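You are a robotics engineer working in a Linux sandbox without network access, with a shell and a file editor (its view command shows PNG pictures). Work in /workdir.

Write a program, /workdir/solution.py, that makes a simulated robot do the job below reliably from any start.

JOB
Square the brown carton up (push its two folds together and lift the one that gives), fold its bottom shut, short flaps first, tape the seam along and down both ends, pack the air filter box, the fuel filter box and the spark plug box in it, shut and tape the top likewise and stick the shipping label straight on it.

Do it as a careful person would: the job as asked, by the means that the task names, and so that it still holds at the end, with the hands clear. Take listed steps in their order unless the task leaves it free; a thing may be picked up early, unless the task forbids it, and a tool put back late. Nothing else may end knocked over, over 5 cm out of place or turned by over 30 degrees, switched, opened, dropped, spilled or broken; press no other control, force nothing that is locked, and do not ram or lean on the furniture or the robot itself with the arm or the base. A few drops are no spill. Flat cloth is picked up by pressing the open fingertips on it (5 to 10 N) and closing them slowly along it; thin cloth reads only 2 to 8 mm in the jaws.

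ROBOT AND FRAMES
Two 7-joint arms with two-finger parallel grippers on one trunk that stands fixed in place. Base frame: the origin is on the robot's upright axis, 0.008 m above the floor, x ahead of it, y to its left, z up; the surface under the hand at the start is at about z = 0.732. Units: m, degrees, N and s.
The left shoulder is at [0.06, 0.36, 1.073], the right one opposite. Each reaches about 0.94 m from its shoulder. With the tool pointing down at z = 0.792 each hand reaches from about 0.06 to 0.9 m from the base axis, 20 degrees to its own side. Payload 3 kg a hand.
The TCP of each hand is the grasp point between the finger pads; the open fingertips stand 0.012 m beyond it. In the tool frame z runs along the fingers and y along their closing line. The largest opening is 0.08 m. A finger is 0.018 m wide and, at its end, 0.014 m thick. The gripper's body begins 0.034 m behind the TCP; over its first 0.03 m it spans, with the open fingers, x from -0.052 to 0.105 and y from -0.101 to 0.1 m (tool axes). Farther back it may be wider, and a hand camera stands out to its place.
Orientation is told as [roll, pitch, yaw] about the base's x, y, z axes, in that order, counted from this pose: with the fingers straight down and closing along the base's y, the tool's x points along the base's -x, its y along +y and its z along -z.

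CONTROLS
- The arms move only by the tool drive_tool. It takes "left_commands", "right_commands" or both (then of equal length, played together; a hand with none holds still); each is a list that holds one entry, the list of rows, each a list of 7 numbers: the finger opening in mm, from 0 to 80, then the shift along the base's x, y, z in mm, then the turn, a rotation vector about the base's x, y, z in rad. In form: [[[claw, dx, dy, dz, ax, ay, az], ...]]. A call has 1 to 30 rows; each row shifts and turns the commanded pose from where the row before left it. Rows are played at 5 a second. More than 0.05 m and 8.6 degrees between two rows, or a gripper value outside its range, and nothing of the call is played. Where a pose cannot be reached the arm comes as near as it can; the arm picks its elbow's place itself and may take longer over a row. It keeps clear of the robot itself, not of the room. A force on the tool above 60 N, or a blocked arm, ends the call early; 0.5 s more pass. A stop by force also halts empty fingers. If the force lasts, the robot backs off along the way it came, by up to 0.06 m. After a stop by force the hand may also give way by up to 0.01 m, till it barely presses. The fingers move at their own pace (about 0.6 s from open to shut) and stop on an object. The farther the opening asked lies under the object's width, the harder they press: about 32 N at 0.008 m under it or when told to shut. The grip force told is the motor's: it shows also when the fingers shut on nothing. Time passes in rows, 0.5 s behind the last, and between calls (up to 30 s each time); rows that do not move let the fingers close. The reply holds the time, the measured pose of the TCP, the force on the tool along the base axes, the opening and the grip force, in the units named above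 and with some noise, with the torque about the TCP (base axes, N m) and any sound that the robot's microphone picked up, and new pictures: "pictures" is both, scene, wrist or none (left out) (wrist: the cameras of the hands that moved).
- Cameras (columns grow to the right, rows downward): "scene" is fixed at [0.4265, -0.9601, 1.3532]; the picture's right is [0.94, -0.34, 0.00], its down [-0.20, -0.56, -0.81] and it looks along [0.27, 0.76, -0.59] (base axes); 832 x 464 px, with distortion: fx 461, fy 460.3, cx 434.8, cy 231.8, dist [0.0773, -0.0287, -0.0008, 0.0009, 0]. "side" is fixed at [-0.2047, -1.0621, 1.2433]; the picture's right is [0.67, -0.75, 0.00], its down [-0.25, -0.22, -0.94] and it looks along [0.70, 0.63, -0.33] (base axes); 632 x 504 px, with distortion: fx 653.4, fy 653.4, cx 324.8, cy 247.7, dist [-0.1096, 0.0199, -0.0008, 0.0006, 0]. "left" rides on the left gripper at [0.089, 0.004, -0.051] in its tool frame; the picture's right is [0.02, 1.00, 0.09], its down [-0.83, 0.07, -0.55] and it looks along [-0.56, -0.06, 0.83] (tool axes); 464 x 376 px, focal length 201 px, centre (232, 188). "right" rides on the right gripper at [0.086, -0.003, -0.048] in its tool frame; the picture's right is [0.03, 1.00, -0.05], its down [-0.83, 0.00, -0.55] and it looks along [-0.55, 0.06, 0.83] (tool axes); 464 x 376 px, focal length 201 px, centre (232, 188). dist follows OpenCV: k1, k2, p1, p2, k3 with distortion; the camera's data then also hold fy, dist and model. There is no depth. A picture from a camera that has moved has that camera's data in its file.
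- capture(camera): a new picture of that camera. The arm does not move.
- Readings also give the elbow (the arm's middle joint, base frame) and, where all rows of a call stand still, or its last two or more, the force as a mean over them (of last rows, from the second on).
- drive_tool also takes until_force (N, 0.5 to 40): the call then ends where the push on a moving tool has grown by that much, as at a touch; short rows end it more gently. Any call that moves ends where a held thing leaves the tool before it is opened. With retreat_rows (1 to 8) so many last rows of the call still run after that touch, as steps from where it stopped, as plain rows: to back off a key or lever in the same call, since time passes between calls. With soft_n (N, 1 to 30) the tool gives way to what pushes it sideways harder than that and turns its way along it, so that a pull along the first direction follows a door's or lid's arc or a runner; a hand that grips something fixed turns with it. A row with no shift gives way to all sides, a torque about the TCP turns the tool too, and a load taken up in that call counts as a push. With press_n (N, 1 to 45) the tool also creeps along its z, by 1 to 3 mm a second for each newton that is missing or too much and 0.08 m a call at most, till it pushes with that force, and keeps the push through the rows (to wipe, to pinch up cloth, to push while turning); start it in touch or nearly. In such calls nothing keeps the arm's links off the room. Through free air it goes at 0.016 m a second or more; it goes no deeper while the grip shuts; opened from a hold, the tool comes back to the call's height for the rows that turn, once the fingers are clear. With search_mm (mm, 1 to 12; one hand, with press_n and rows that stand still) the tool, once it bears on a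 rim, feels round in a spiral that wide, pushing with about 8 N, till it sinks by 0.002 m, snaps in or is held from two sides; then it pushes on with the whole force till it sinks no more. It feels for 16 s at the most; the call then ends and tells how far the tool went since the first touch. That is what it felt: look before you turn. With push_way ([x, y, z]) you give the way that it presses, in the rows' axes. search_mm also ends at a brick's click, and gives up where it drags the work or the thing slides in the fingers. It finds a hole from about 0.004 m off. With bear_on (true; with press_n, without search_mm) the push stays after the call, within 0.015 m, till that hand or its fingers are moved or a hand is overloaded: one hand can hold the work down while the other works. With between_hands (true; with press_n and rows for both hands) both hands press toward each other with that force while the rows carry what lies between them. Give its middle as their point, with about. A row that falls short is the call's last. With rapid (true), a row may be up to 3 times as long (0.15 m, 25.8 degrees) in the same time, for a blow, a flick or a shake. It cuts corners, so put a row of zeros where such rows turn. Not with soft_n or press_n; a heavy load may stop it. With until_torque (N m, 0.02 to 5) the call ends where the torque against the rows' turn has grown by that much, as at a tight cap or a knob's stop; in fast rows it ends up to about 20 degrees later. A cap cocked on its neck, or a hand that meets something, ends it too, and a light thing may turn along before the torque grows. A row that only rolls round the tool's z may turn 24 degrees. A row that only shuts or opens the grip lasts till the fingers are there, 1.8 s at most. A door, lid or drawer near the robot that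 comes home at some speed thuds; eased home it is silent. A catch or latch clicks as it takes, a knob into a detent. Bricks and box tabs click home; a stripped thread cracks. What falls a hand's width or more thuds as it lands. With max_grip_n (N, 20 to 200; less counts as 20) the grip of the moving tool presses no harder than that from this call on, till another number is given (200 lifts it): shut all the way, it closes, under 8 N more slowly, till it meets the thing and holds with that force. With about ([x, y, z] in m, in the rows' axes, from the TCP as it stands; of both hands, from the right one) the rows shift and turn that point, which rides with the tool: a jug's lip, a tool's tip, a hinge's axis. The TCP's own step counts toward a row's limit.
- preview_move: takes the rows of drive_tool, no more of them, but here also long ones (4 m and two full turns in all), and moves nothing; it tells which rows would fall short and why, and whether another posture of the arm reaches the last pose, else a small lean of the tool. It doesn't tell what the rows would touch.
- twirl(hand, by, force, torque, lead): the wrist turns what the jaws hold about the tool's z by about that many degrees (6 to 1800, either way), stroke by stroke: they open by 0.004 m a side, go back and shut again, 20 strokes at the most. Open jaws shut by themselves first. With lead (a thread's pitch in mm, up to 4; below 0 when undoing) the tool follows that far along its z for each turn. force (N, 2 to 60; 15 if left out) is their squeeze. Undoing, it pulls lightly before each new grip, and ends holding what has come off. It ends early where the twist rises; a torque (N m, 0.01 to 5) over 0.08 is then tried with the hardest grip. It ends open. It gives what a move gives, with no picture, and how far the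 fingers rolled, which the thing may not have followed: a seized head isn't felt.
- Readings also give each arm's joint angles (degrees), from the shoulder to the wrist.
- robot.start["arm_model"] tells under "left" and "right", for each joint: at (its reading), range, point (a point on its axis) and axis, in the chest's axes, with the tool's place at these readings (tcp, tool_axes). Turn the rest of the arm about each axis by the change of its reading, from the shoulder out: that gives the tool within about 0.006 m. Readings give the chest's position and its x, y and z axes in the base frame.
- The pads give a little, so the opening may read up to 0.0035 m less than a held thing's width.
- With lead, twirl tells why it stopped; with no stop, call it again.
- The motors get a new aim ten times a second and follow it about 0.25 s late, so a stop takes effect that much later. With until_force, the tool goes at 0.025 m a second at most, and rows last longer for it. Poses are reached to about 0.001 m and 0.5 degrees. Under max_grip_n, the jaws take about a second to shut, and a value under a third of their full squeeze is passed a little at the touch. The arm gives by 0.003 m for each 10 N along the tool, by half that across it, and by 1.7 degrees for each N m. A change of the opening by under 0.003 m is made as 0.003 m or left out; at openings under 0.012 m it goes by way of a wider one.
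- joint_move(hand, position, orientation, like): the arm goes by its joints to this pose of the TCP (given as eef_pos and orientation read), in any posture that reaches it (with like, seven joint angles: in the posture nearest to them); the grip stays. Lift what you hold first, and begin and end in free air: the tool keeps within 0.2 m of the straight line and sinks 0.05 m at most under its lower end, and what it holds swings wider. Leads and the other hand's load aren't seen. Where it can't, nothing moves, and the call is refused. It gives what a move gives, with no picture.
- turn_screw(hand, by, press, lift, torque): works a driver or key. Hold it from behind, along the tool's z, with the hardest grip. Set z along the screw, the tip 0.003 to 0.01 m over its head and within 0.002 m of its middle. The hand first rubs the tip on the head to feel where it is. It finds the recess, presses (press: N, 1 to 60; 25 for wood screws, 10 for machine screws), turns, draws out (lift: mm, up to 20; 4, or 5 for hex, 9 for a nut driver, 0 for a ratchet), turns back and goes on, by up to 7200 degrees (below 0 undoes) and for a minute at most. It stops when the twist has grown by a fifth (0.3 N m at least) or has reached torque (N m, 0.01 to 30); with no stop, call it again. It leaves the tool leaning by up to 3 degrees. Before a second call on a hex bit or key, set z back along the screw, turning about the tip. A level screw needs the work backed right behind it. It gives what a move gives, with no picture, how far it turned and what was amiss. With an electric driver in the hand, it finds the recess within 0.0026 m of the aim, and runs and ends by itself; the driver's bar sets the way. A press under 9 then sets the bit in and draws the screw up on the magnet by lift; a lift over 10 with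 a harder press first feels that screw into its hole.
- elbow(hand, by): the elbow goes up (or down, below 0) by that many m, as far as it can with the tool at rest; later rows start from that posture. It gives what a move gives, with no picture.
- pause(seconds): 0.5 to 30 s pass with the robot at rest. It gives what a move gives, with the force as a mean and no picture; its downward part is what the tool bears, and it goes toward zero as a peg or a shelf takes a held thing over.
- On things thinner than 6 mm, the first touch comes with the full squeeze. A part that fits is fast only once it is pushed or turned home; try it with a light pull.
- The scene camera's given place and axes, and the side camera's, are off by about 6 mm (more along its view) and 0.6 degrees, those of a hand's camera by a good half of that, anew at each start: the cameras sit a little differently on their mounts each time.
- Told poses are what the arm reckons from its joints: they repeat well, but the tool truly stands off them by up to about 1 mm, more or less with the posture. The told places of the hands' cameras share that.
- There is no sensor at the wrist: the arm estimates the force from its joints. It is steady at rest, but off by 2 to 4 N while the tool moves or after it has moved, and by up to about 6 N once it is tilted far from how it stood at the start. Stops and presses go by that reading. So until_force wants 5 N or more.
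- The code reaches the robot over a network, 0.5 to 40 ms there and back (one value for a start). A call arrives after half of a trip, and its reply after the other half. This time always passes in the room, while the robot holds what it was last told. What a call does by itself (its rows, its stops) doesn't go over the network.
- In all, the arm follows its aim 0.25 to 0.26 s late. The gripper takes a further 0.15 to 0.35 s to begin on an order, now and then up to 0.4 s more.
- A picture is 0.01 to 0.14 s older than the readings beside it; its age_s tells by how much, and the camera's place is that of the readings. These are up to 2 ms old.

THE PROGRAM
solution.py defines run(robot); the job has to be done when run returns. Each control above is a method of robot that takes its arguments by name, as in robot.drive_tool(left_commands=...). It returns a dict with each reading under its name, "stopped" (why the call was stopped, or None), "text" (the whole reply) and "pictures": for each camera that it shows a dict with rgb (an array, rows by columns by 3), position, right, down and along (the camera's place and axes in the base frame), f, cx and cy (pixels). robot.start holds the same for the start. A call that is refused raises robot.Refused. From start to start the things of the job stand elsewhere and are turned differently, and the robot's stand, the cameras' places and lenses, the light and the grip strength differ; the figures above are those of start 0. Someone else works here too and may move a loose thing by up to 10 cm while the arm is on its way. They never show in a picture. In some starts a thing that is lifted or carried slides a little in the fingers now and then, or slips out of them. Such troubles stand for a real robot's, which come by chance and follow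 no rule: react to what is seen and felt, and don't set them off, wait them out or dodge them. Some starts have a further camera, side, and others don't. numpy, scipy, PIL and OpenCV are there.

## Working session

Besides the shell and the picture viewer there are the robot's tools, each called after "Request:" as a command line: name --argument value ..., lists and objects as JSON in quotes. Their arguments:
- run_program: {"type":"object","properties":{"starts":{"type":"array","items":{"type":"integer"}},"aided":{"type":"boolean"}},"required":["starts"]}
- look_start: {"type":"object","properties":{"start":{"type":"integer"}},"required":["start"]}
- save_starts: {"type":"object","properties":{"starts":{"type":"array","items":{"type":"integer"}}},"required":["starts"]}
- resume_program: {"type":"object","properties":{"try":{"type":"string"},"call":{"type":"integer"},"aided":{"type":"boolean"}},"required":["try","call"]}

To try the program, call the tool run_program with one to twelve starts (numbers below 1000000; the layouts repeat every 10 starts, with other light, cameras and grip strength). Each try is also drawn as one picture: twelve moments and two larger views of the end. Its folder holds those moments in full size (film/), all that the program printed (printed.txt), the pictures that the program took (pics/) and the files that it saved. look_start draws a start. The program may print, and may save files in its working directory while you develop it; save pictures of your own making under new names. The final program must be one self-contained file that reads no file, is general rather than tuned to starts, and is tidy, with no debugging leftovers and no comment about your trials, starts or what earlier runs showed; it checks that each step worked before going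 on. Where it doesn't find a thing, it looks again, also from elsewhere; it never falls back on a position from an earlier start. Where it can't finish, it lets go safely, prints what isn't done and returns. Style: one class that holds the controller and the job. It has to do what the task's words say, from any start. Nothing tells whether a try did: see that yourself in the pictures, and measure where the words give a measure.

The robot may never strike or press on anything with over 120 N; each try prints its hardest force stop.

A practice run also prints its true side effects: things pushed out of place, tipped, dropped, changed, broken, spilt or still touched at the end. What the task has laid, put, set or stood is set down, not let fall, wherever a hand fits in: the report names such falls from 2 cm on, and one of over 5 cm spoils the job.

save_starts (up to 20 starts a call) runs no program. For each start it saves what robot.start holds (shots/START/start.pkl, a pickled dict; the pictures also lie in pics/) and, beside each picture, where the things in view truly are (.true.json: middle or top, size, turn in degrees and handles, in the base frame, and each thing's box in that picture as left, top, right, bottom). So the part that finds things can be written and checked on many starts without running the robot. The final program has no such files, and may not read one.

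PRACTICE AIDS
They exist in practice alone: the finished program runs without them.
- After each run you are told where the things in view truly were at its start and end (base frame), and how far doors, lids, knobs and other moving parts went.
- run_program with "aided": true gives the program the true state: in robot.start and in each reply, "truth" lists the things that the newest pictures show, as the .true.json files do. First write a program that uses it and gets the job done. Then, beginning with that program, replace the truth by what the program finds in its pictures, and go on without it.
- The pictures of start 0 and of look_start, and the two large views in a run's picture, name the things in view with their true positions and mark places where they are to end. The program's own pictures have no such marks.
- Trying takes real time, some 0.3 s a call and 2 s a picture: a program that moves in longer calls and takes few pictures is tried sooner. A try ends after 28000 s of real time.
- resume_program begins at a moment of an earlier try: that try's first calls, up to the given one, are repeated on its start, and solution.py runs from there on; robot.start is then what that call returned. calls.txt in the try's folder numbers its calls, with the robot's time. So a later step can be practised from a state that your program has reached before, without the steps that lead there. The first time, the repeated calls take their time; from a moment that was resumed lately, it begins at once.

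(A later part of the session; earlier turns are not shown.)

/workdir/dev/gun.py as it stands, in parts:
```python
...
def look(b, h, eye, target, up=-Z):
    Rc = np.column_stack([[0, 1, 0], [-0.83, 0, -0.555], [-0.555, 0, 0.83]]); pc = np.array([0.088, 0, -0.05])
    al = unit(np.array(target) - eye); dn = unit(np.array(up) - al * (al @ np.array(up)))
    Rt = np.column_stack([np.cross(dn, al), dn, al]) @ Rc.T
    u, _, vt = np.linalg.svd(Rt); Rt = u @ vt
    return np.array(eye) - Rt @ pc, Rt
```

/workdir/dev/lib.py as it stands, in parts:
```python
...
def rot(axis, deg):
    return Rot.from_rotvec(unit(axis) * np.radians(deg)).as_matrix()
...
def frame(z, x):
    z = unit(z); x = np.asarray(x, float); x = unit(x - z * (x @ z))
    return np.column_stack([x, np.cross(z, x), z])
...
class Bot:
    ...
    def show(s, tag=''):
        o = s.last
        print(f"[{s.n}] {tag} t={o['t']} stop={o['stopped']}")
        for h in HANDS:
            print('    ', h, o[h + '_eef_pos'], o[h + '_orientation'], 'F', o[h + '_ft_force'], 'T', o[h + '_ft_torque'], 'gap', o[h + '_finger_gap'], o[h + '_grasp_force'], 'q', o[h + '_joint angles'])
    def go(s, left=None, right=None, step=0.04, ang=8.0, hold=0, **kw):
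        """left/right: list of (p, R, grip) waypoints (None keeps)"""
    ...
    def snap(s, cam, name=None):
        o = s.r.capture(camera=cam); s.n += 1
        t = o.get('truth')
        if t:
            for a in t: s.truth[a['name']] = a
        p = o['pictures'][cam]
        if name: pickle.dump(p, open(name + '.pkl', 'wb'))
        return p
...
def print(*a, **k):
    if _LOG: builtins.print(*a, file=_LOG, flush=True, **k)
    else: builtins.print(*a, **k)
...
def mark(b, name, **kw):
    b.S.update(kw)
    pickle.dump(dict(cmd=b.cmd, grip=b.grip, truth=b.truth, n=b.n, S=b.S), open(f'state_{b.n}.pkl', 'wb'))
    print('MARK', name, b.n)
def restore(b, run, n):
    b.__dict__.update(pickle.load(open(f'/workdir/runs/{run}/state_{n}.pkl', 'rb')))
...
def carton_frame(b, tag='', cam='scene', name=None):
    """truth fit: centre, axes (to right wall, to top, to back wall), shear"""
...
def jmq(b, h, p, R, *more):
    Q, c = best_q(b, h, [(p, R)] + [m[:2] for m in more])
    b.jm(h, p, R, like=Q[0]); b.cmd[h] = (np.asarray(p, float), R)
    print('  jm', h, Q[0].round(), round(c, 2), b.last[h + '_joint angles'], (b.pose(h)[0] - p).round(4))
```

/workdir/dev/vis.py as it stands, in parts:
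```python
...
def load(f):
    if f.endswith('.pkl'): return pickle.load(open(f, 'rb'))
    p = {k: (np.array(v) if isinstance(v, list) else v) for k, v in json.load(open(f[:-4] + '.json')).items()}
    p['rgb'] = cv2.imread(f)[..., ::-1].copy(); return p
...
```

```bash
cd /workdir && for f in e20 e22 e23 e24 kin reach vis; do echo "#### $f"; cat dev/$f.py; done; cat mk.sh lg.sh mont.py
```

```text
#### e20
def run(robot):
    b = Bot(robot); restore(b, '032_start16', 80); zt = 0.746
    C, R, th = carton_frame(b); u = R[:, 0]; H = C + 0.0522 * Z; t = -u; w = np.cross(Z, u)
    GP = lambda s, dz, psi: gun_pose(b, H + t * s + dz * Z, t, psi)
    jmq(b, 'left', H + 0.08 * t + 0.1 * Z, frame(-Z, t)); b.go(left=(H + 0.08 * t - 0.001 * Z, None, 80), step=0.008, hold=1)
    pick_gun(b)
    b.go(right=[([0.75, -0.45, 0.92], rot(Z, -90) @ b.S['gR']), GP(-0.16, 0.04, 96)])
    b.go(right=GP(-0.15, -0.05, 96), hold=2); pics(b, 'a', 'scene'); assert b.last['right_finger_gap'] > 0.01
    mark(b, 'ready', H=H, t=t)
    b.go(right=GP(-0.119, -0.05, 96), step=0.004, hold=2); rep(b, 'wall')
    b.go(right=GP(-0.119, -0.004, 96), step=0.005, hold=2); rep(b, 'up')
    b.go(right=[GP(-0.122, 0.005, 96), GP(-0.119, 0.012, 96), GP(-0.110, 0.013, 96), GP(-0.105, 0.009, 96), GP(-0.02, 0.009, 96)], step=0.005, hold=2); rep(b, 'top')
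    b.go(left=[(H + 0.08 * t + 0.05 * Z, None, 80), (H + 0.08 * t + 0.06 * Z + 0.2 * w, None, 80)], step=0.015)
    b.go(right=[GP(-0.02 + 0.07 * k, 0.009 - 0.003 * k, 96 - 54 * k) for k in np.linspace(0, 1, 25)], hold=2); rep(b, 'top')
    Rh = frame(-Z * np.cos(0.45) - w * np.sin(0.45), -w); Ph = H - 0.04 * t + 0.05 * w
    jmq(b, 'left', Ph + 0.12 * w + 0.07 * Z, Rh); b.go(left=(Ph + 0.04 * Z, Rh, 80)); b.go(left=(Ph + 0.005 * Z, Rh, 80), step=0.005, hold=2)
    pics(b, 'b', 'scene,left'); mark(b, 'held')
    b.go(right=GP(0.112, 0.006, 42), step=0.005, hold=2); rep(b, 'end')
    b.go(right=[GP(0.122, 0.008, 42), GP(0.131, 0.004, 42), GP(0.131, -0.006, 42)], step=0.003, hold=2); rep(b, 'corner')
    for dz in (-0.012, -0.03, -0.045):
        b.go(right=GP(0.122, dz, 42), step=0.004, hold=2); rep(b, f'dz {dz}')
    pics(b, 'c', 'scene'); mark(b, 'down')
    for psi in (48, 54, 60, 66):
        b.go(right=GP(0.124, -0.045, psi), step=0.004, ang=2, hold=2); rep(b, f'psi {psi}')
        if np.linalg.norm(b.last['right_ft_torque']) > 1.6: break
    pics(b, 'd', 'scene'); mark(b, 'tilted')
#### e22
def run(robot):
    b = Bot(robot); restore(b, '037_start16', 112); H, t = b.S['H'], b.S['t']; w = np.cross(t, Z)
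    GP = lambda s, dz, psi: gun_pose(b, H + t * s + dz * Z, t, psi)
    b.go(right=GP(0.16, -0.045, 60), step=0.005, hold=2); rep(b, 'off')
    b.go(left=[(b.cmd['left'][0] + 0.05 * Z, None), (b.cmd['left'][0] + 0.07 * Z + 0.2 * Y - 0.1 * X, None)], step=0.02)
    b.go(right=[GP(0.16, 0.04, 60), GP(0.0, 0.05, 90)]); b.go(right=(b.cmd['right'][0] - 0.15 * w, None))
    Hd, G = b.S['home']; P = Hd + G @ b.S['gp']; R = G @ b.S['gR']
    b.go(right=[([0.75, -0.45, 0.95], rot(Z, -90) @ b.S['gR']), (P + 0.1 * Z, R)]); b.go(right=(P + 0.001 * Z, R), step=0.01); rep(b, 'home')
    b.go(right=(P, R, 60), hold=2); b.go(right=(P + 0.2 * Z, R, 80)); b.snap('right', 'g')
    jmq(b, 'left', H + 0.15 * t + 0.03 * Z, frame(-Z - 0.3 * t, t)); b.snap('left', 'near')
    b.go(left=(H + 0.1 * t + 0.25 * w + 0.1 * Z, None))
    jmq(b, 'right', H - 0.10 * t + 0.03 * Z, frame(-Z, -t)); b.snap('right', 'far')
    b.go(right=(H - 0.2 * w + 0.1 * Z, None))
    carton_frame(b, name='s'); mark(b, 'taped')
#### e23
def off_flap(phi, r=0.05, lean=20):
    t = np.radians(phi); return r * np.sin(t) - 0.0017 * np.cos(t), r * np.cos(t) + 0.0017 * np.sin(t)
def run(robot):
    b = Bot(robot); restore(b, '038_start16', 128); zt = 0.746
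    C, R, th = carton_frame(b); u = R[:, 0]; w = np.cross(Z, u); P = C * [1, 1, 0] + zt * Z
    C, R, th = turn90(b, C, -w, 45, P + 0.1135 * Z, zt, 0.0785, 0.185)
    C, R, th = turn90(b, C + 0.035 * R[:, 1], -w, 65, P + 0.0872 * Z, zt, 0.0785, 0.16, first=False)
    b.go(left=(b.cmd['left'][0] + 0.15 * Z + 0.05 * w, None), right=(b.cmd['right'][0] + 0.15 * Z - 0.05 * w, None))
    mark(b, 'upright')
    u = -R[:, 0]; w = np.cross(Z, u); H = C + 0.0505 * Z
    both = lambda L, **k: b.go(left=[flap_pose(H + 0.0767 * w, w, *a) for a in L], right=[flap_pose(H - 0.0767 * w, -w, *a) for a in L], **k)
    for h, sd in (('left', 1), ('right', -1)): jmq(b, h, *flap_pose(H + 0.0767 * w * sd, w * sd, 0.03, 0.13)[:2])
    both([(-0.012, 0.09), (-0.012, 0.05)], hold=2); brief(b)
    for phi in (20, 40, 60, 80, 100):
        both([off_flap(phi - 10), off_flap(phi)], step=0.006, hold=2); brief(b, phi); carton_frame(b, name='a')
        if np.linalg.norm(b.F('left')) > 15: break
    b.wait(20)
    both([off_flap(p) for p in range(phi, 30, -10)] + [(0.03, 0.13)], step=0.01); carton_frame(b, name='b')
    mark(b, 'spread')
#### e24
def run(robot):
    b = Bot(robot); restore(b, '039_start16', 162); zt = 0.746
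    C, R, th = carton_frame(b); u = -R[:, 0]; w = np.cross(Z, u); H = C + 0.0505 * Z; Hs = C + 0.047 * Z
    long = lambda L, **k: b.go(left=[flap_pose(H + 0.0767 * w, w, *a) for a in L], right=[flap_pose(H - 0.0767 * w, -w, *a) for a in L], **k)
    sp = dict(left=lambda a: flap_pose(Hs - 0.1117 * u, -u, *a, lean=15, xdir=w), right=lambda a: flap_pose(Hs + 0.1117 * u, u, *a, lean=0, xdir=-w))
    short = lambda L, **k: b.go(left=[sp['left'](a) for a in L], right=[sp['right'](a) for a in L], **k)
    for over in (100, 128):
        long([(0.15, 0.15)])
        for h in HANDS: jmq(b, h, *sp[h]((0.0, 0.11))[:2])
        if over == 100: short([(0.02, 0.09), (0.02, 0.05)] + [on_flap(p, 0.036, 0) for p in range(0, 60, 10)], step=0.008)
        short([on_flap(p, 0.032, 0) for p in np.linspace(60, over, 6)], step=0.008, hold=2); brief(b); carton_frame(b, 'over', name='a'); b.wait(20)
        short([on_flap(p, 0.032, 0) for p in np.linspace(over, 50, 6)] + [(0, 0.12)], step=0.01); carton_frame(b, 'rest')
        long([(0.15, 0.15)])
        if over == 100: long([(0.09, 0.06), (0.09, 0.02), (0.06, 0.03), (0.03, 0.04)], step=0.008)
        else: long([(0.05, 0.045)])
        for p in range(0, 101, 10):
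            long([on_flap(p, 0.036)], step=0.005, hold=2); brief(b, p); carton_frame(b, name='b')
            if max(np.linalg.norm(b.F(h)) for h in HANDS) > 20: break
        else: break
        long([on_flap(0, 0.036), (0.05, 0.06)], step=0.01)
#### kin
def stretch(h,p,R,L=0.2104):
    d=p-L*R[:,2]-np.array([0.06,0.36 if h=='left' else -0.36,1.073]); a=d@R[:,2]
    return np.hypot(a,np.linalg.norm(d-a*R[:,2])-0.088)
def Rz(t): return Rot.from_rotvec(np.multiply.outer(t, Z)).as_matrix()
def Ry(t): return Rot.from_rotvec(np.multiply.outer(t, Y)).as_matrix()
LO,HI=np.array([[-164,-99,-164,6,-164,-33,-209],[164,99,164,174,164,179,119.]])
def postures(h,p,R,n=110):
    sg=-1 if h=='left' else 1; S=np.array([0.06,-0.36*sg,1.073])
    a,c=np.array([0.0825,0,0.316]),np.array([-0.0825,0,0.384]); la,lc=np.linalg.norm(a),np.linalg.norm(c)
    q7=np.tile(np.radians(np.linspace(LO[6],HI[6],n)),2); R6=R@Rz(-sg*q7)
    v6=np.einsum('nij,i->nj',R6,p-S)-[-0.088,0,0.207]
    k=((v6**2).sum(1)-la**2-lc**2)/(2*la*lc); q4=np.arccos(a@c/la/lc)+np.arccos(np.clip(k,-1,1))
    v4=Ry(-q4)@a+c; s5=-v6[:,1]/v4[:,0]; ok=(abs(k)<1)&(abs(s5)<1)
    t5=np.arcsin(np.clip(s5,-1,1)); t5[n:]=np.pi-t5[n:]
    q6=np.arctan2(v4[:,0]*np.cos(t5),v4[:,2])-np.arctan2(v6[:,0],v6[:,2])
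    M=R6@(Ry(q4)@Rz(t5)@Ry(q6)).transpose(0,2,1); out=[]
    for f in (1,-1):
        out.append(np.column_stack([sg*np.arctan2(f*M[:,1,2],f*M[:,0,2]),f*np.arccos(np.clip(M[:,2,2],-1,1)),sg*np.arctan2(f*M[:,2,1],-f*M[:,2,0]),q4,sg*t5,q6,q7])[ok])
    Q=np.degrees(np.vstack(out)); mid=(LO+HI)/2; Q=(Q-mid+180)%360-180+mid
    return Q[((Q>LO)&(Q<HI)).all(1)]
def margin(Q): return np.minimum(Q-LO,HI-Q).min(-1)
def follow(h,P,n=330):
    L=[postures(h,*x[:2],n) for x in P]
    if min(map(len,L))==0: return None
    own=lambda Q: (np.maximum(0,25-margin(Q))/25)**2+0.1*np.radians(Q[:,2])**2
    c=own(L[0]); back=[]
    for A_,B_ in zip(L,L[1:]):
        D=c[:,None]+(((A_[:,None]-B_[None])/20)**2).sum(2); back.append(D.argmin(0)); c=D.min(0)+own(B_)
    i=c.argmin(); out=[L[-1][i]]
    for k in range(len(back)-1,-1,-1): i=back[k][i]; out.append(L[k][i])
    return np.array(out[::-1])
def interp(K,n=8):
    K=np.array(K,float); return np.vstack([np.linspace(a,c,n,endpoint=False) for a,c in zip(K,K[1:])]+[K[-1:]])
#### reach
exec(open('/workdir/dev/lib.py').read()); exec(open('/workdir/dev/gun.py').read())
st = pickle.load(open('/workdir/shots/0/start.pkl','rb'))
class B: pass
b=B(); b.r=B(); b.r.start=st; b.S=pickle.load(open('/workdir/runs/028_start16/state_131.pkl','rb'))['S']
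def stretch(h,p,R,L=0.2104):
    d=p-L*R[:,2]-np.array([0.06,0.36 if h=='left' else -0.36,1.073]); a=d@R[:,2]
    return np.hypot(a,np.linalg.norm(d-a*R[:,2])-0.088)
def Rz(t): return Rot.from_rotvec(np.multiply.outer(t, Z)).as_matrix()
def Ry(t): return Rot.from_rotvec(np.multiply.outer(t, Y)).as_matrix()
LO,HI=np.array([[-164,-99,-164,6,-164,-33,-209],[164,99,164,174,164,179,119.]])
def postures(h,p,R,n=110):
    sg=-1 if h=='left' else 1; S=np.array([0.06,-0.36*sg,1.073])
    a,c=np.array([0.0825,0,0.316]),np.array([-0.0825,0,0.384]); la,lc=np.linalg.norm(a),np.linalg.norm(c)
    q7=np.tile(np.radians(np.linspace(LO[6],HI[6],n)),2); R6=R@Rz(-sg*q7)
    v6=np.einsum('nij,i->nj',R6,p-S)-[-0.088,0,0.207]
    k=((v6**2).sum(1)-la**2-lc**2)/(2*la*lc); q4=np.arccos(a@c/la/lc)+np.arccos(np.clip(k,-1,1))
    v4=Ry(-q4)@a+c; s5=-v6[:,1]/v4[:,0]; ok=(abs(k)<1)&(abs(s5)<1)
    t5=np.arcsin(np.clip(s5,-1,1)); t5[n:]=np.pi-t5[n:]
    q6=np.arctan2(v4[:,0]*np.cos(t5),v4[:,2])-np.arctan2(v6[:,0],v6[:,2])
    M=R6@(Ry(q4)@Rz(t5)@Ry(q6)).transpose(0,2,1); out=[]
    for f in (1,-1):
        out.append(np.column_stack([sg*np.arctan2(f*M[:,1,2],f*M[:,0,2]),f*np.arccos(np.clip(M[:,2,2],-1,1)),sg*np.arctan2(f*M[:,2,1],-f*M[:,2,0]),q4,sg*t5,q6,q7])[ok])
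    Q=np.degrees(np.vstack(out)); mid=(LO+HI)/2; Q=(Q-mid+180)%360-180+mid
    return Q[((Q>LO)&(Q<HI)).all(1)]
def margin(Q): return np.minimum(Q-LO,HI-Q).min(-1)
def follow(h,P,n=330):
    L=[postures(h,*x[:2],n) for x in P]
    if min(map(len,L))==0: return None
    own=lambda Q: (np.maximum(0,25-margin(Q))/25)**2+0.1*np.radians(Q[:,2])**2
    c=own(L[0]); back=[]
    for A_,B_ in zip(L,L[1:]):
        D=c[:,None]+(((A_[:,None]-B_[None])/20)**2).sum(2); back.append(D.argmin(0)); c=D.min(0)+own(B_)
    i=c.argmin(); out=[L[-1][i]]
    for k in range(len(back)-1,-1,-1): i=back[k][i]; out.append(L[k][i])
    return np.array(out[::-1])
def interp(K,n=8):
    K=np.array(K,float); return np.vstack([np.linspace(a,c,n,endpoint=False) for a,c in zip(K,K[1:])]+[K[-1:]])
#### vis
import numpy as np, cv2, pickle, json
def project(pic, P):
    d = np.asarray(P, float) - pic['position']
    z = d @ pic['along']; zz = np.where(z > 1e-3, z, 1e-3)
    x = d @ pic['right'] / zz; y = d @ pic['down'] / zz
    if pic.get('dist') is not None:
        k1, k2, p1, p2, k3 = pic['dist']; r2 = np.minimum(x * x + y * y, 2.0)
        k = 1 + r2 * (k1 + r2 * (k2 + r2 * k3))
        x, y = x * k + 2 * p1 * x * y + p2 * (r2 + 2 * x * x), y * k + p1 * (r2 + 2 * y * y) + 2 * p2 * x * y
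    u = pic['f'] * x + pic['cx']; v = pic.get('fy', pic['f']) * y + pic['cy']
    return np.stack([np.where(z > 1e-3, u, -1e4), np.where(z > 1e-3, v, -1e4)], -1)
def ray(pic, uv):
    uv = np.asarray(uv, float)
    x = (uv[..., 0] - pic['cx']) / pic['f']; y = (uv[..., 1] - pic['cy']) / pic.get('fy', pic['f'])
    if pic.get('dist') is not None:
        q = cv2.undistortPoints(np.stack([x, y], -1).reshape(-1, 1, 2), np.eye(3), np.asarray(pic['dist'], float)).reshape(uv.shape)
        x, y = q[..., 0], q[..., 1]
    return x[..., None] * pic['right'] + y[..., None] * pic['down'] + pic['along']
def onplane(pic, uv, z):
    d = ray(pic, uv); return pic['position'] + d * ((z - pic['position'][2]) / d[..., 2])[..., None]
def ortho(pic, o, du, dv, nu, nv):
    U, V = np.meshgrid(np.arange(nu), np.arange(nv))
    P = np.asarray(o, float) + U[..., None] * np.asarray(du, float) + V[..., None] * np.asarray(dv, float)
    m = project(pic, P).astype(np.float32) - 0.5
    return cv2.remap(pic['rgb'], m[..., 0], m[..., 1], cv2.INTER_CUBIC)
def load(f):
    if f.endswith('.pkl'): return pickle.load(open(f, 'rb'))
    p = {k: (np.array(v) if isinstance(v, list) else v) for k, v in json.load(open(f[:-4] + '.json')).items()}
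    p['rgb'] = cv2.imread(f)[..., ::-1].copy(); return p
def save(name, im): cv2.imwrite(f'/workdir/pics/{name}.png', np.ascontiguousarray(im[..., ::-1]))
#!/bin/sh
cd /workdir; cat dev/lib.py "$@" > solution.py; python3 -m py_compile solution.py
#!/bin/sh
cd /workdir; R=$(ls -d runs/* | tail -1); echo $R; cat $R/log.txt | sed "s/'[bflr]b': \(89\|90\).[0-9],\? \?//g" | cut -c1-240; tail -n 12 $R/printed.txt
#!/usr/bin/env python3
# usage: mont.py out cols scale files...   (pkl or png; file:x0,y0,x1,y1 crops)
import sys,pickle,numpy as np,cv2
from PIL import Image,ImageDraw
out,cols,sc=sys.argv[1],int(sys.argv[2]),float(sys.argv[3])
ims=[]
for f in sys.argv[4:]:
    crop=None
    if ':' in f: f,c=f.split(':'); crop=tuple(map(int,c.split(',')))
    im=Image.fromarray(pickle.load(open(f,'rb'))['rgb']) if f.endswith('pkl') else Image.open(f).convert('RGB')
    if crop: im=im.crop(crop)
    if sc<0: im=im.rotate(180)
    im=im.resize((int(im.size[0]*abs(sc)),int(im.size[1]*abs(sc))),Image.LANCZOS)
    ImageDraw.Draw(im).text((3,3),'/'.join(f.split('/')[-2:])[-34:],fill=(255,255,0))
    ims.append(im)
W=max(i.size[0] for i in ims);H=max(i.size[1] for i in ims)
o=Image.new('RGB',(cols*W,-(-len(ims)//cols)*H))
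for j,i in enumerate(ims): o.paste(i,((j%cols)*W,(j//cols)*H))
o.save('/workdir/pics/'+out+'.png'); print(o.size)
```

View /workdir/pics/map.png

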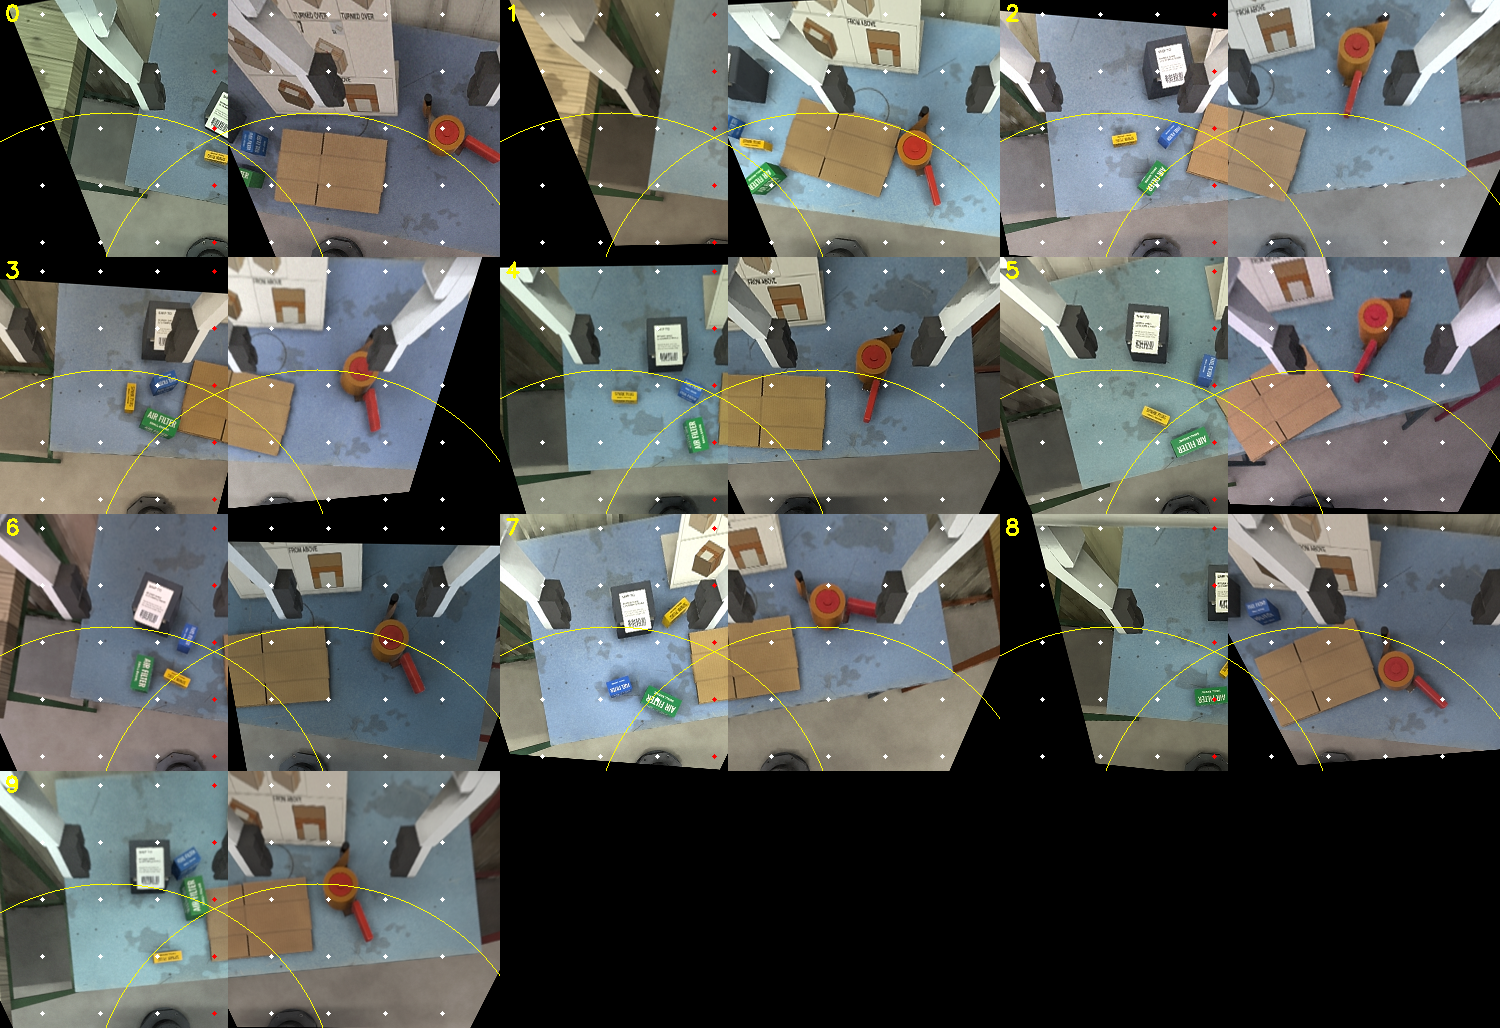

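View /workdir/start0/pics/000_scene.png

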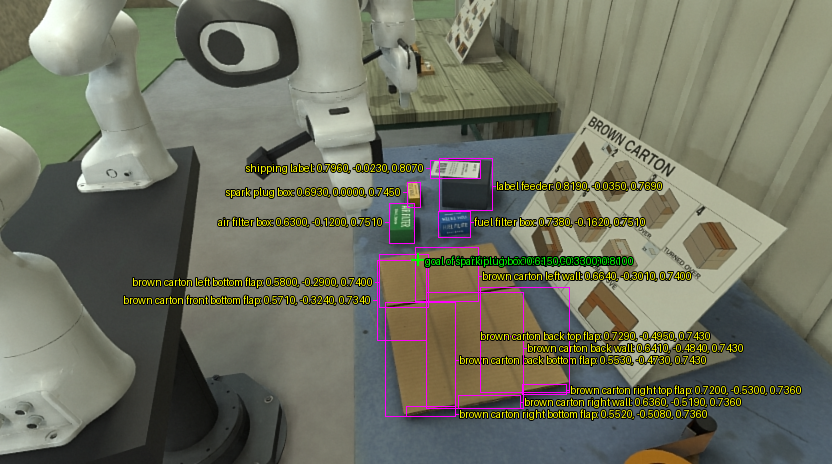

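```bash
cd /workdir
python3 - <<'E'
import json,glob
for f in glob.glob('shots/16/pics/*scene*.true.json')+glob.glob('shots/16/*scene*.true.json'):
    t=json.load(open(f)); t=t.get('things',t) if isinstance(t,dict) else t
    for a in t:
        if not a['name'].startswith('brown'): print(a)
E
cat > dev/e25.py <<'E'
def run(robot):
    b = Bot(robot); restore(b, '038_start16', 128); zt = 0.746
    b.snap('scene'); L = b.truth['shipping label']; print(L); c = np.array(L['centre']); G = rot(Z, L['yaw']); d = G[:, 1] * np.sign(G[0, 1]); s = np.cross(Z, d)
    jmq(b, 'left', *look(b, 'left', c - 0.04 * d + 0.16 * s + 0.06 * Z, c - 0.04 * d + 0.04 * s - 0.06 * Z, Z)); b.snap('left', 'a'); b.show()
E
sed -n 1,5p dev/e25.py >/dev/null; ls runs/038_start16 runs/038_start16/pics | head -40
```

```text
{'name': 'air filter box', 'centre': [0.68, 0.252, 0.765], 'size': [0.108, 0.054, 0.039], 'yaw': 167.0, 'tilt': 0, 'foot_top_z': [0.746, 0.785], 'box': [551, 289, 616, 351]}
{'name': 'fuel filter box', 'centre': [0.796, 0.106, 0.765], 'size': [0.069, 0.041, 0.039], 'yaw': 158.0, 'tilt': 0, 'foot_top_z': [0.746, 0.785], 'box': [464, 300, 508, 341]}
{'name': 'spark plug box', 'centre': [0.667, 0.14, 0.759], 'size': [0.084, 0.028, 0.028], 'yaw': 64.0, 'tilt': 0, 'foot_top_z': [0.746, 0.773], 'box': [516, 264, 554, 307]}
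{'name': 'shipping label', 'centre': [0.857, 0.215, 0.821], 'size': [0.076, 0.114, 0.0], 'yaw': -112.0, 'tilt': 0, 'foot_top_z': [0.82, 0.821], 'box': [484, 333, 567, 403]}
{'name': 'label feeder', 'centre': [0.881, 0.205, 0.783], 'size': [0.12, 0.118, 0.075], 'yaw': -112.0, 'tilt': 0, 'foot_top_z': [0.746, 0.821], 'box': [461, 332, 560, 438]}
runs/038_start16:
calls.txt
far.pkl
film
film.png
g.pkl
log.txt
near.pkl
pics
printed.txt
solution.py
sscene.pkl
state_128.pkl

runs/038_start16/pics:
142_scene.json
142_scene.png
152_right.json
152_right.png
154_left.json
154_left.png
157_right.json
157_right.png
159_scene.json
159_scene.png
```

```bash
cd /workdir && cat > dev/e25.py <<'E'
def lab(b, n):
    b.snap('scene', n + 's'); b.snap('left', n + 'l'); L = b.truth['shipping label']; o = b.last
    print(n, {k: v for k, v in L.items() if k not in ('box', 'name')}, 'F', o['left_ft_force'], o['left_eef_pos'], o['left_finger_gap'], [k for k in b.truth if 'label' in k])
def run(robot):
    b = Bot(robot); restore(b, '038_start16', 128); zt = 0.746
    b.snap('scene'); L = b.truth['shipping label']; c = np.array(L['centre']); G = rot(Z, L['yaw']); d = G[:, 1] * np.sign(G[0, 1]); s = np.cross(Z, d)
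    a = np.radians(35); R = frame(d * np.cos(a) - Z * np.sin(a), s); P = c - 0.052 * d + 0.002 * Z
    jmq(b, 'left', P - 0.03 * d + 0.1 * Z, R, (P, R)); b.show()
    b.go(left=(P - 0.03 * d + 0.04 * Z, R, 30)); lab(b, 'a')
    b.go(left=(P - 0.03 * d, R, 30), step=0.01); lab(b, 'b')
    b.go(left=(P, R, 30), step=0.005); lab(b, 'c')
    b.go(left=(P, R, 0), hold=2); lab(b, 'd')
    mark(b, 'pinched', P=P, R=R, d=d)
    b.go(left=(P + 0.02 * Z, R, 0), step=0.005, hold=2); lab(b, 'e')
    b.go(left=(P + 0.05 * Z, R, 0), step=0.005, hold=2); lab(b, 'f')
    b.go(left=(P + 0.13 * Z, R, 0), step=0.005, hold=2); lab(b, 'g')
    mark(b, 'lifted')
E
./mk.sh dev/gun.py dev/e25.py
```

```text
(no output)
```

Request:
resume_program --try "038_start16" --call 128 --aided true

```text
start 16: the program ran to its end; ended at 353 s after 23 calls; force stops 1, the hardest at 63 N; side effects: ship label is still touched; picture: runs/041_start16/film.png
truly, at the start (base frame, m): brown carton middle [0.703, -0.138, 0.747], turned -86.0 degrees; air filter box middle [0.68, 0.252, 0.765], turned 167.0 degrees; brown carton inside top [0.658, -0.141, 0.824], turned -86.0 degrees; fuel filter box middle [0.796, 0.106, 0.765], turned 158.0 degrees; spark plug box middle [0.667, 0.14, 0.759], turned 64.0 degrees; shipping label middle [0.857, 0.215, 0.821], turned -112.0 degrees; brown carton back bottom flap middle [0.625, -0.294, 0.756], turned to 0.0 degrees (shut 90.0, open 0.0); brown carton right bottom flap middle [0.632, -0.328, 0.75], turned to -0.0 degrees (shut 90.0, open 0.0); brown carton back wall middle [0.714, -0.287, 0.756], turned to 178.0 degrees (shut 90.0, open 0.0); brown carton right wall middle [0.716, -0.322, 0.75], turned to 2.0 degrees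 (shut 90.0, open 0.0); brown carton front bottom flap middle [0.614, -0.144, 0.747], turned to 0.0 degrees (shut 90.0, open 0.0); brown carton left bottom flap middle [0.616, -0.109, 0.754], turned to 0.0 degrees (shut 90.0, open 0.0); brown carton back top flap middle [0.802, -0.281, 0.756], turned to 0.0 degrees (shut 90.0, open 0.0); brown carton left wall middle [0.7, -0.103, 0.754], turned to 2.0 degrees (shut 90.0, open 0.0); brown carton right top flap middle [0.801, -0.316, 0.75], turned to -0.0 degrees (shut 90.0, open 0.0); label feeder middle [0.881, 0.205, 0.783], turned -112.0 degrees
truly, at the end (base frame, m): brown carton middle [0.636, -0.152, 0.872], turned -20.0 degrees; air filter box middle [0.706, 0.243, 0.765], turned 167.0 degrees; brown carton inside top [0.662, -0.08, 0.917], turned -20.0 degrees; fuel filter box middle [0.796, 0.106, 0.765], turned 158.0 degrees; spark plug box middle [0.667, 0.14, 0.759], turned 64.0 degrees; shipping label middle [0.852, 0.217, 0.909], turned -112.0 degrees; brown carton front bottom flap middle [0.649, -0.116, 0.923], turned to 90.3 degrees (shut 90.0, open 0.0); label feeder middle [0.886, 0.202, 0.783], turned -112.0 degrees; brown carton left bottom flap middle [0.595, -0.058, 0.919], turned to 90.0 degrees (shut 90.0, open 0.0); brown carton right bottom flap middle [0.735, -0.104, 0.919], turned to 90.0 degrees (shut 90.0, open 0.0); brown carton back bottom flap middle [0.681, -0.046, 0.923], turned to 90.3 degrees (shut 90.0, open 0.0); brown carton front top flap middle [0.636, -0.152, 0.783], turned to 0.8 degrees (shut 90.0, open 0.0); brown carton left wall middle [0.559, -0.043, 0.872], turned to 87.4 degrees (shut 90.0, open 0.0); brown carton right wall middle [0.77, -0.119, 0.872], turned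 to 87.4 degrees (shut 90.0, open 0.0); brown carton back wall middle [0.694, -0.01, 0.872], turned to 92.6 degrees (shut 90.0, open 0.0); brown carton back top flap middle [0.693, -0.01, 0.783], turned to 1.0 degrees (shut 90.0, open 0.0)
truly, parts that move: brown carton back bottom flap turns from 90 (shut) to 0 (open) degrees: 0 at the start, 0 to 90.3 on the way, 90.3 at the end; brown carton right bottom flap turns from 90 (shut) to 0 (open) degrees: -0 at the start, -0 to 90 on the way, 90 at the end; brown carton back wall turns from 90 (shut) to 0 (open) degrees: 178 at the start, 92.6 to 178 on the way, 92.6 at the end; brown carton right wall turns from 90 (shut) to 0 (open) degrees: 2 at the start, 2 to 87.4 on the way, 87.4 at the end; brown carton front bottom flap turns from 90 (shut) to 0 (open) degrees: 0 at the start, 0 to 90.3 on the way, 90.3 at the end; brown carton left bottom flap turns from 90 (shut) to 0 (open) degrees: 0 at the start, 0 to 90 on the way, 90 at the end; brown carton back top flap turns from 90 (shut) to 0 (open) degrees: 0 at the start, 0 to 1 on the way, 1 at the end; brown carton left wall turns from 90 (shut) to 0 (open) degrees: 2 at the start, 2 to 87.4 on the way, 87.4 at the end
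```

```bash
cd /workdir && ./lg.sh
```

```text
runs/041_start16
   TEXT ['taken']
  jm left [-17.  41.  24. 114. -17. -24. -98.] 0.75 [-15.3, 40.9, 21.7, 113.3, -20.0, -24.3, -95.3] [-0.0004 -0.0002  0.0001]
[130]  t=339.0 stop=None
     left [0.7806, 0.2455, 0.9231] [55.1, 0.2, -112.2] F [-1.2, 2.6, -0.6] T [-0.22, -0.05, -0.09] gap 0.08 0.1 q [-15.3, 40.9, 21.7, 113.3, -20.0, -24.3, -95.3]
     right [0.5952, -0.268, 1.0241] [0.1, 0.1, 159.7] F [0.8, -1.2, -0.4] T [0.01, -0.13, 0.22] gap 0.08 0.0 q [4.2, 2.1, 5.6, 123.2, -0.5, 54.7, -149.6]
a {'centre': [0.857, 0.215, 0.821], 'size': [0.076, 0.114, 0.0], 'yaw': -112.0, 'tilt': 0, 'foot_top_z': [0.82, 0.821]} F [-0.4, 1.7, -0.5] [0.7809, 0.2455, 0.8628] 0.0301 ['shipping label', 'label feeder']
b {'centre': [0.857, 0.215, 0.821], 'size': [0.076, 0.114, 0.0], 'yaw': -112.0, 'tilt': 0, 'foot_top_z': [0.82, 0.821]} F [5.7, -0.1, 26.5] [0.7833, 0.245, 0.8375] 0.0301 ['shipping label', 'label feeder']
c {'centre': [0.857, 0.215, 0.821], 'size': [0.076, 0.114, 0.0], 'yaw': -112.0, 'tilt': 0, 'foot_top_z': [0.82, 0.821]} F [-7.4, 5.2, 24.0] [0.8066, 0.2366, 0.8353] 0.0301 ['shipping label', 'label feeder']
   STOP stopped in row 1 (left hand): the force on the tool passed its limit at 63 N (the readings
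d {'centre': [0.86, 0.213, 0.838], 'size': [0.076, 0.114, 0.0], 'yaw': -113.0, 'tilt': 29, 'foot_top_z': [0.821, 0.856]} F [1.0, 2.1, 10.2] [0.8085, 0.2356, 0.8421] 0.0006 ['shipping label', 'label feeder']
MARK pinched 142
e {'centre': [0.86, 0.213, 0.84], 'size': [0.076, 0.114, 0.0], 'yaw': -112.0, 'tilt': 32, 'foot_top_z': [0.821, 0.859]} F [-0.1, 2.8, 11.3] [0.8087, 0.2351, 0.844] 0.0 ['shipping label', 'label feeder']
   OFF left 0.0065 0.1 [-10.4, 51.2, 18.0, 103.3, -20.5, -25.0, -94.9]
f {'centre': [0.861, 0.212, 0.842], 'size': [0.076, 0.114, 0.0], 'yaw': -112.0, 'tilt': 21, 'foot_top_z': [0.821, 0.862]} F [-0.1, 1.9, -2.1] [0.8077, 0.235, 0.8666] 0.0 ['shipping label', 'label feeder']
g {'centre': [0.852, 0.217, 0.909], 'size': [0.076, 0.114, 0.0], 'yaw': -112.0, 'tilt': 47, 'foot_top_z': [0.87, 0.949]} F [0.8, 1.8, -0.7] [0.8093, 0.2351, 0.9532] 0.0 ['shipping label', 'label feeder']
MARK lifted 151
```

```bash
cd /workdir && R=runs/041_start16; python3 mont.py o 4 0.9 $R/as.pkl:330,100,794,476 $R/cs.pkl:330,100,794,476 $R/es.pkl:330,100,794,476 $R/gs.pkl:330,100,794,476 $R/al.pkl $R/cl.pkl $R/el.pkl $R/gl.pkl
```

```text
(1668, 676)
```

View /workdir/pics/o.png

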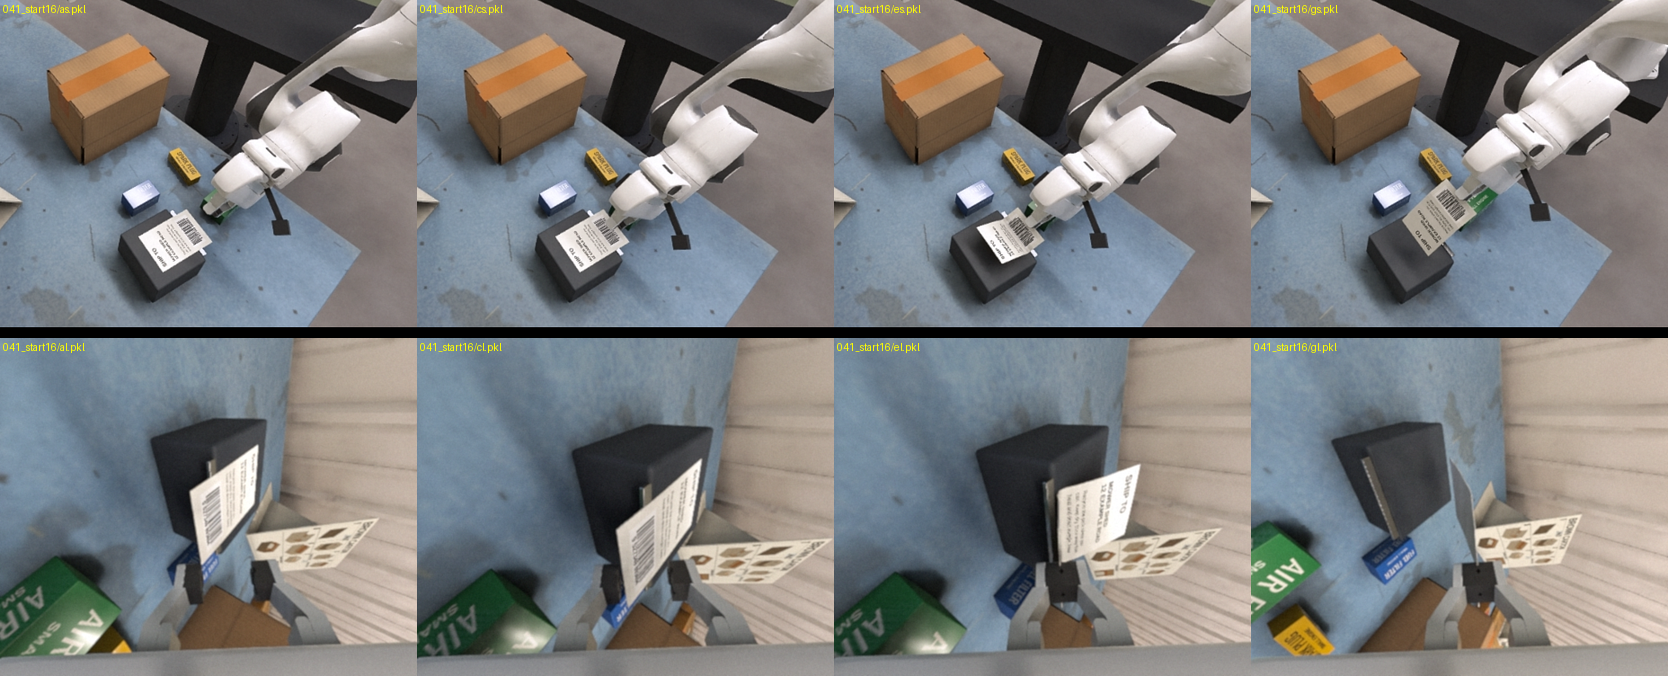

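```bash
cd /workdir && cat > dev/e26.py <<'E'
def lab(b, n):
    b.snap('scene', n + 's'); b.snap('left', n + 'l'); L = b.truth['shipping label']; o = b.last
    print(n, {k: v for k, v in L.items() if k not in ('box', 'name', 'size')}, 'F', o['left_ft_force'], o['left_eef_pos'], o['left_finger_gap'])
def run(robot):
    b = Bot(robot); restore(b, '041_start16', 151); zt = 0.746
    C, R, th = carton_frame(b); d = R[:, 0]; s = np.cross(Z, d); H = C + 0.0522 * Z + 0.025 * s; print(H)
    def T(p, x, z, g=0): a = np.radians(p); return H + x * d + z * Z, frame(d * np.cos(a) - Z * np.sin(a), s), g
    b.go(left=(b.cmd['left'][0] + 0.12 * Z, None)); b.go(right=([0.55, -0.4, 1.0], None))
    b.go(left=T(40, -0.015, 0.12)); lab(b, 'a'); b.show()
    b.go(left=T(40, -0.015, 0.085), step=0.005); lab(b, 'b')
    b.go(left=T(45, -0.032, 0.06), step=0.005); lab(b, 'c')
    b.go(left=T(50, -0.040, 0.045), step=0.005); lab(b, 'd')
    b.go(left=T(50, -0.042, 0.033), step=0.005); lab(b, 'e')
    mark(b, 'laid')
    b.go(left=T(50, -0.042, 0.033, 16), hold=2); lab(b, 'f')
    b.go(left=T(50, -0.06, 0.033, 16), step=0.004); lab(b, 'g')
    b.go(left=T(50, -0.1, 0.045, 16), step=0.004); lab(b, 'h')
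    mark(b, 'off')
E
./mk.sh dev/gun.py dev/e26.py
```

```text
(no output)
```

Request:
resume_program --try "041_start16" --call 151 --aided true

```text
start 16: the program ran to its end; ended at 371 s after 27 calls; force stops 1, the hardest at 63 N; side effects: ship label is still touched; picture: runs/042_start16/film.png
truly, at the start (base frame, m): brown carton middle [0.703, -0.138, 0.747], turned -86.0 degrees; air filter box middle [0.68, 0.252, 0.765], turned 167.0 degrees; brown carton inside top [0.658, -0.141, 0.824], turned -86.0 degrees; fuel filter box middle [0.796, 0.106, 0.765], turned 158.0 degrees; spark plug box middle [0.667, 0.14, 0.759], turned 64.0 degrees; shipping label middle [0.857, 0.215, 0.821], turned -112.0 degrees; brown carton back bottom flap middle [0.625, -0.294, 0.756], turned to 0.0 degrees (shut 90.0, open 0.0); brown carton right bottom flap middle [0.632, -0.328, 0.75], turned to -0.0 degrees (shut 90.0, open 0.0); brown carton back wall middle [0.714, -0.287, 0.756], turned to 178.0 degrees (shut 90.0, open 0.0); brown carton right wall middle [0.716, -0.322, 0.75], turned to 2.0 degrees (shut 90.0, open 0.0); brown carton front bottom flap middle [0.614, -0.144, 0.747], turned to 0.0 degrees (shut 90.0, open 0.0); brown carton left bottom flap middle [0.616, -0.109, 0.754], turned to 0.0 degrees (shut 90.0, open 0.0); brown carton back top flap middle [0.802, -0.281, 0.756], turned to 0.0 degrees (shut 90.0, open 0.0); brown carton left wall middle [0.7, -0.103, 0.754], turned to 2.0 degrees (shut 90.0, open 0.0); brown carton right top flap middle [0.801, -0.316, 0.75], turned to -0.0 degrees (shut 90.0, open 0.0); label feeder middle [0.881, 0.205, 0.783], turned -112.0 degrees
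truly, at the end (base frame, m): brown carton middle [0.596, -0.129, 0.872], turned -6.0 degrees; air filter box middle [0.706, 0.243, 0.765], turned 167.0 degrees; brown carton inside top [0.603, -0.052, 0.917], turned -6.0 degrees; fuel filter box middle [0.796, 0.106, 0.765], turned 158.0 degrees; spark plug box middle [0.667, 0.14, 0.759], turned 64.0 degrees; shipping label middle [0.629, -0.03, 0.941], turned -96.0 degrees; brown carton back bottom flap middle [0.613, -0.014, 0.923], turned to 90.3 degrees (shut 90.0, open 0.0); brown carton left bottom flap middle [0.533, -0.047, 0.919], turned to 90.0 degrees (shut 90.0, open 0.0); brown carton front bottom flap middle [0.599, -0.091, 0.923], turned to 90.3 degrees (shut 90.0, open 0.0); brown carton back wall middle [0.617, 0.024, 0.872], turned to 92.6 degrees (shut 90.0, open 0.0); brown carton right bottom flap middle [0.68, -0.058, 0.919], turned to 90.0 degrees (shut 90.0, open 0.0); brown carton left wall middle [0.495, -0.041, 0.872], turned to 87.4 degrees (shut 90.0, open 0.0); brown carton right wall middle [0.718, -0.063, 0.872], turned to 87.4 degrees (shut 90.0, open 0.0); brown carton back top flap middle [0.617, 0.023, 0.783], turned to 0.7 degrees (shut 90.0, open 0.0); brown carton left top flap middle [0.495, -0.041, 0.787], turned to -0.0 degrees (shut 90.0, open 0.0); brown carton front top flap middle [0.596, -0.128, 0.783], turned to 0.9 degrees (shut 90.0, open 0.0)
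truly, parts that move: brown carton back bottom flap turns from 90 (shut) to 0 (open) degrees: 0 at the start, 0 to 90.3 on the way, 90.3 at the end; brown carton right bottom flap turns from 90 (shut) to 0 (open) degrees: -0 at the start, -0 to 90 on the way, 90 at the end; brown carton back wall turns from 90 (shut) to 0 (open) degrees: 178 at the start, 92.6 to 178 on the way, 92.6 at the end; brown carton right wall turns from 90 (shut) to 0 (open) degrees: 2 at the start, 2 to 87.4 on the way, 87.4 at the end; brown carton front bottom flap turns from 90 (shut) to 0 (open) degrees: 0 at the start, 0 to 90.3 on the way, 90.3 at the end; brown carton left bottom flap turns from 90 (shut) to 0 (open) degrees: 0 at the start, 0 to 90 on the way, 90 at the end; brown carton back top flap turns from 90 (shut) to 0 (open) degrees: 0 at the start, 0 to 1 on the way, 0.7 at the end; brown carton left wall turns from 90 (shut) to 0 (open) degrees: 2 at the start, 2 to 87.4 on the way, 87.4 at the end
```

```bash
cd /workdir && ./lg.sh; R=$(ls -d runs/* | tail -1); python3 mont.py o 4 0.9 $(for k in a b c d e f g h; do echo $R/${k}l.pkl; done)
```

```text
runs/042_start16
   TEXT ['taken']
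  CARTON  [ 0.6648 -0.081   0.872 ] u [ 0.941 -0.338  0.   ] top [ 0.  0. -1.] th 87.4 {'bt': 1.0, 'ft': 0.8, }
[ 0.6732 -0.0575  0.9242]
a {'centre': [0.701, -0.068, 0.997], 'yaw': -110.0, 'tilt': 51, 'foot_top_z': [0.954, 1.039]} F [-1.8, 2.7, -1.0] [0.6596, -0.0518, 1.045] 0.0
[157]  t=358.1 stop=None
     left [0.6596, -0.0518, 1.045] [49.9, 0.5, -109.4] F [-1.8, 2.7, -1.0] T [-0.14, -0.1, -0.02] gap 0.0 56.9 q [74.2, 27.4, -42.7, 115.2, -2.1, -3.4, -64.5]
     right [0.5495, -0.4004, 0.9998] [0.1, 0.1, 159.7] F [1.4, 0.4, -0.5] T [-0.05, 0.09, 0.12] gap 0.08 0.1 q [-2.8, -4.4, -1.9, 135.0, -0.4, 49.3, -164.1]
b {'centre': [0.704, -0.068, 0.964], 'yaw': -110.0, 'tilt': 46, 'foot_top_z': [0.924, 1.004]} F [0.3, 0.6, 0.6] [0.6596, -0.0518, 1.0089] 0.0
c {'centre': [0.695, -0.065, 0.951], 'yaw': -110.0, 'tilt': 27, 'foot_top_z': [0.924, 0.978]} F [1.1, 2.0, 0.7] [0.6437, -0.0461, 0.9836] 0.0
d {'centre': [0.688, -0.063, 0.943], 'yaw': -110.0, 'tilt': 10, 'foot_top_z': [0.924, 0.962]} F [1.8, 2.7, 0.1] [0.6359, -0.0435, 0.9689] 0.0
e {'centre': [0.686, -0.063, 0.938], 'yaw': -110.0, 'tilt': 0, 'foot_top_z': [0.924, 0.953]} F [-1.7, 2.9, 6.4] [0.6338, -0.0424, 0.9592] 0.0
MARK laid 169
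f {'centre': [0.683, -0.061, 0.936], 'yaw': -110.0, 'tilt': 0, 'foot_top_z': [0.924, 0.948]} F [1.4, 2.6, 0.3] [0.634, -0.0423, 0.9594] 0.016
g {'centre': [0.668, -0.053, 0.935], 'yaw': -107.0, 'tilt': 0, 'foot_top_z': [0.924, 0.946]} F [-0.1, 1.3, -0.4] [0.6173, -0.036, 0.9569] 0.016
h {'centre': [0.629, -0.03, 0.941], 'yaw': -96.0, 'tilt': 0, 'foot_top_z': [0.924, 0.958]} F [1.4, 2.1, -1.5] [0.5802, -0.0239, 0.9691] 0.016
MARK off 178
(1668, 676)
```

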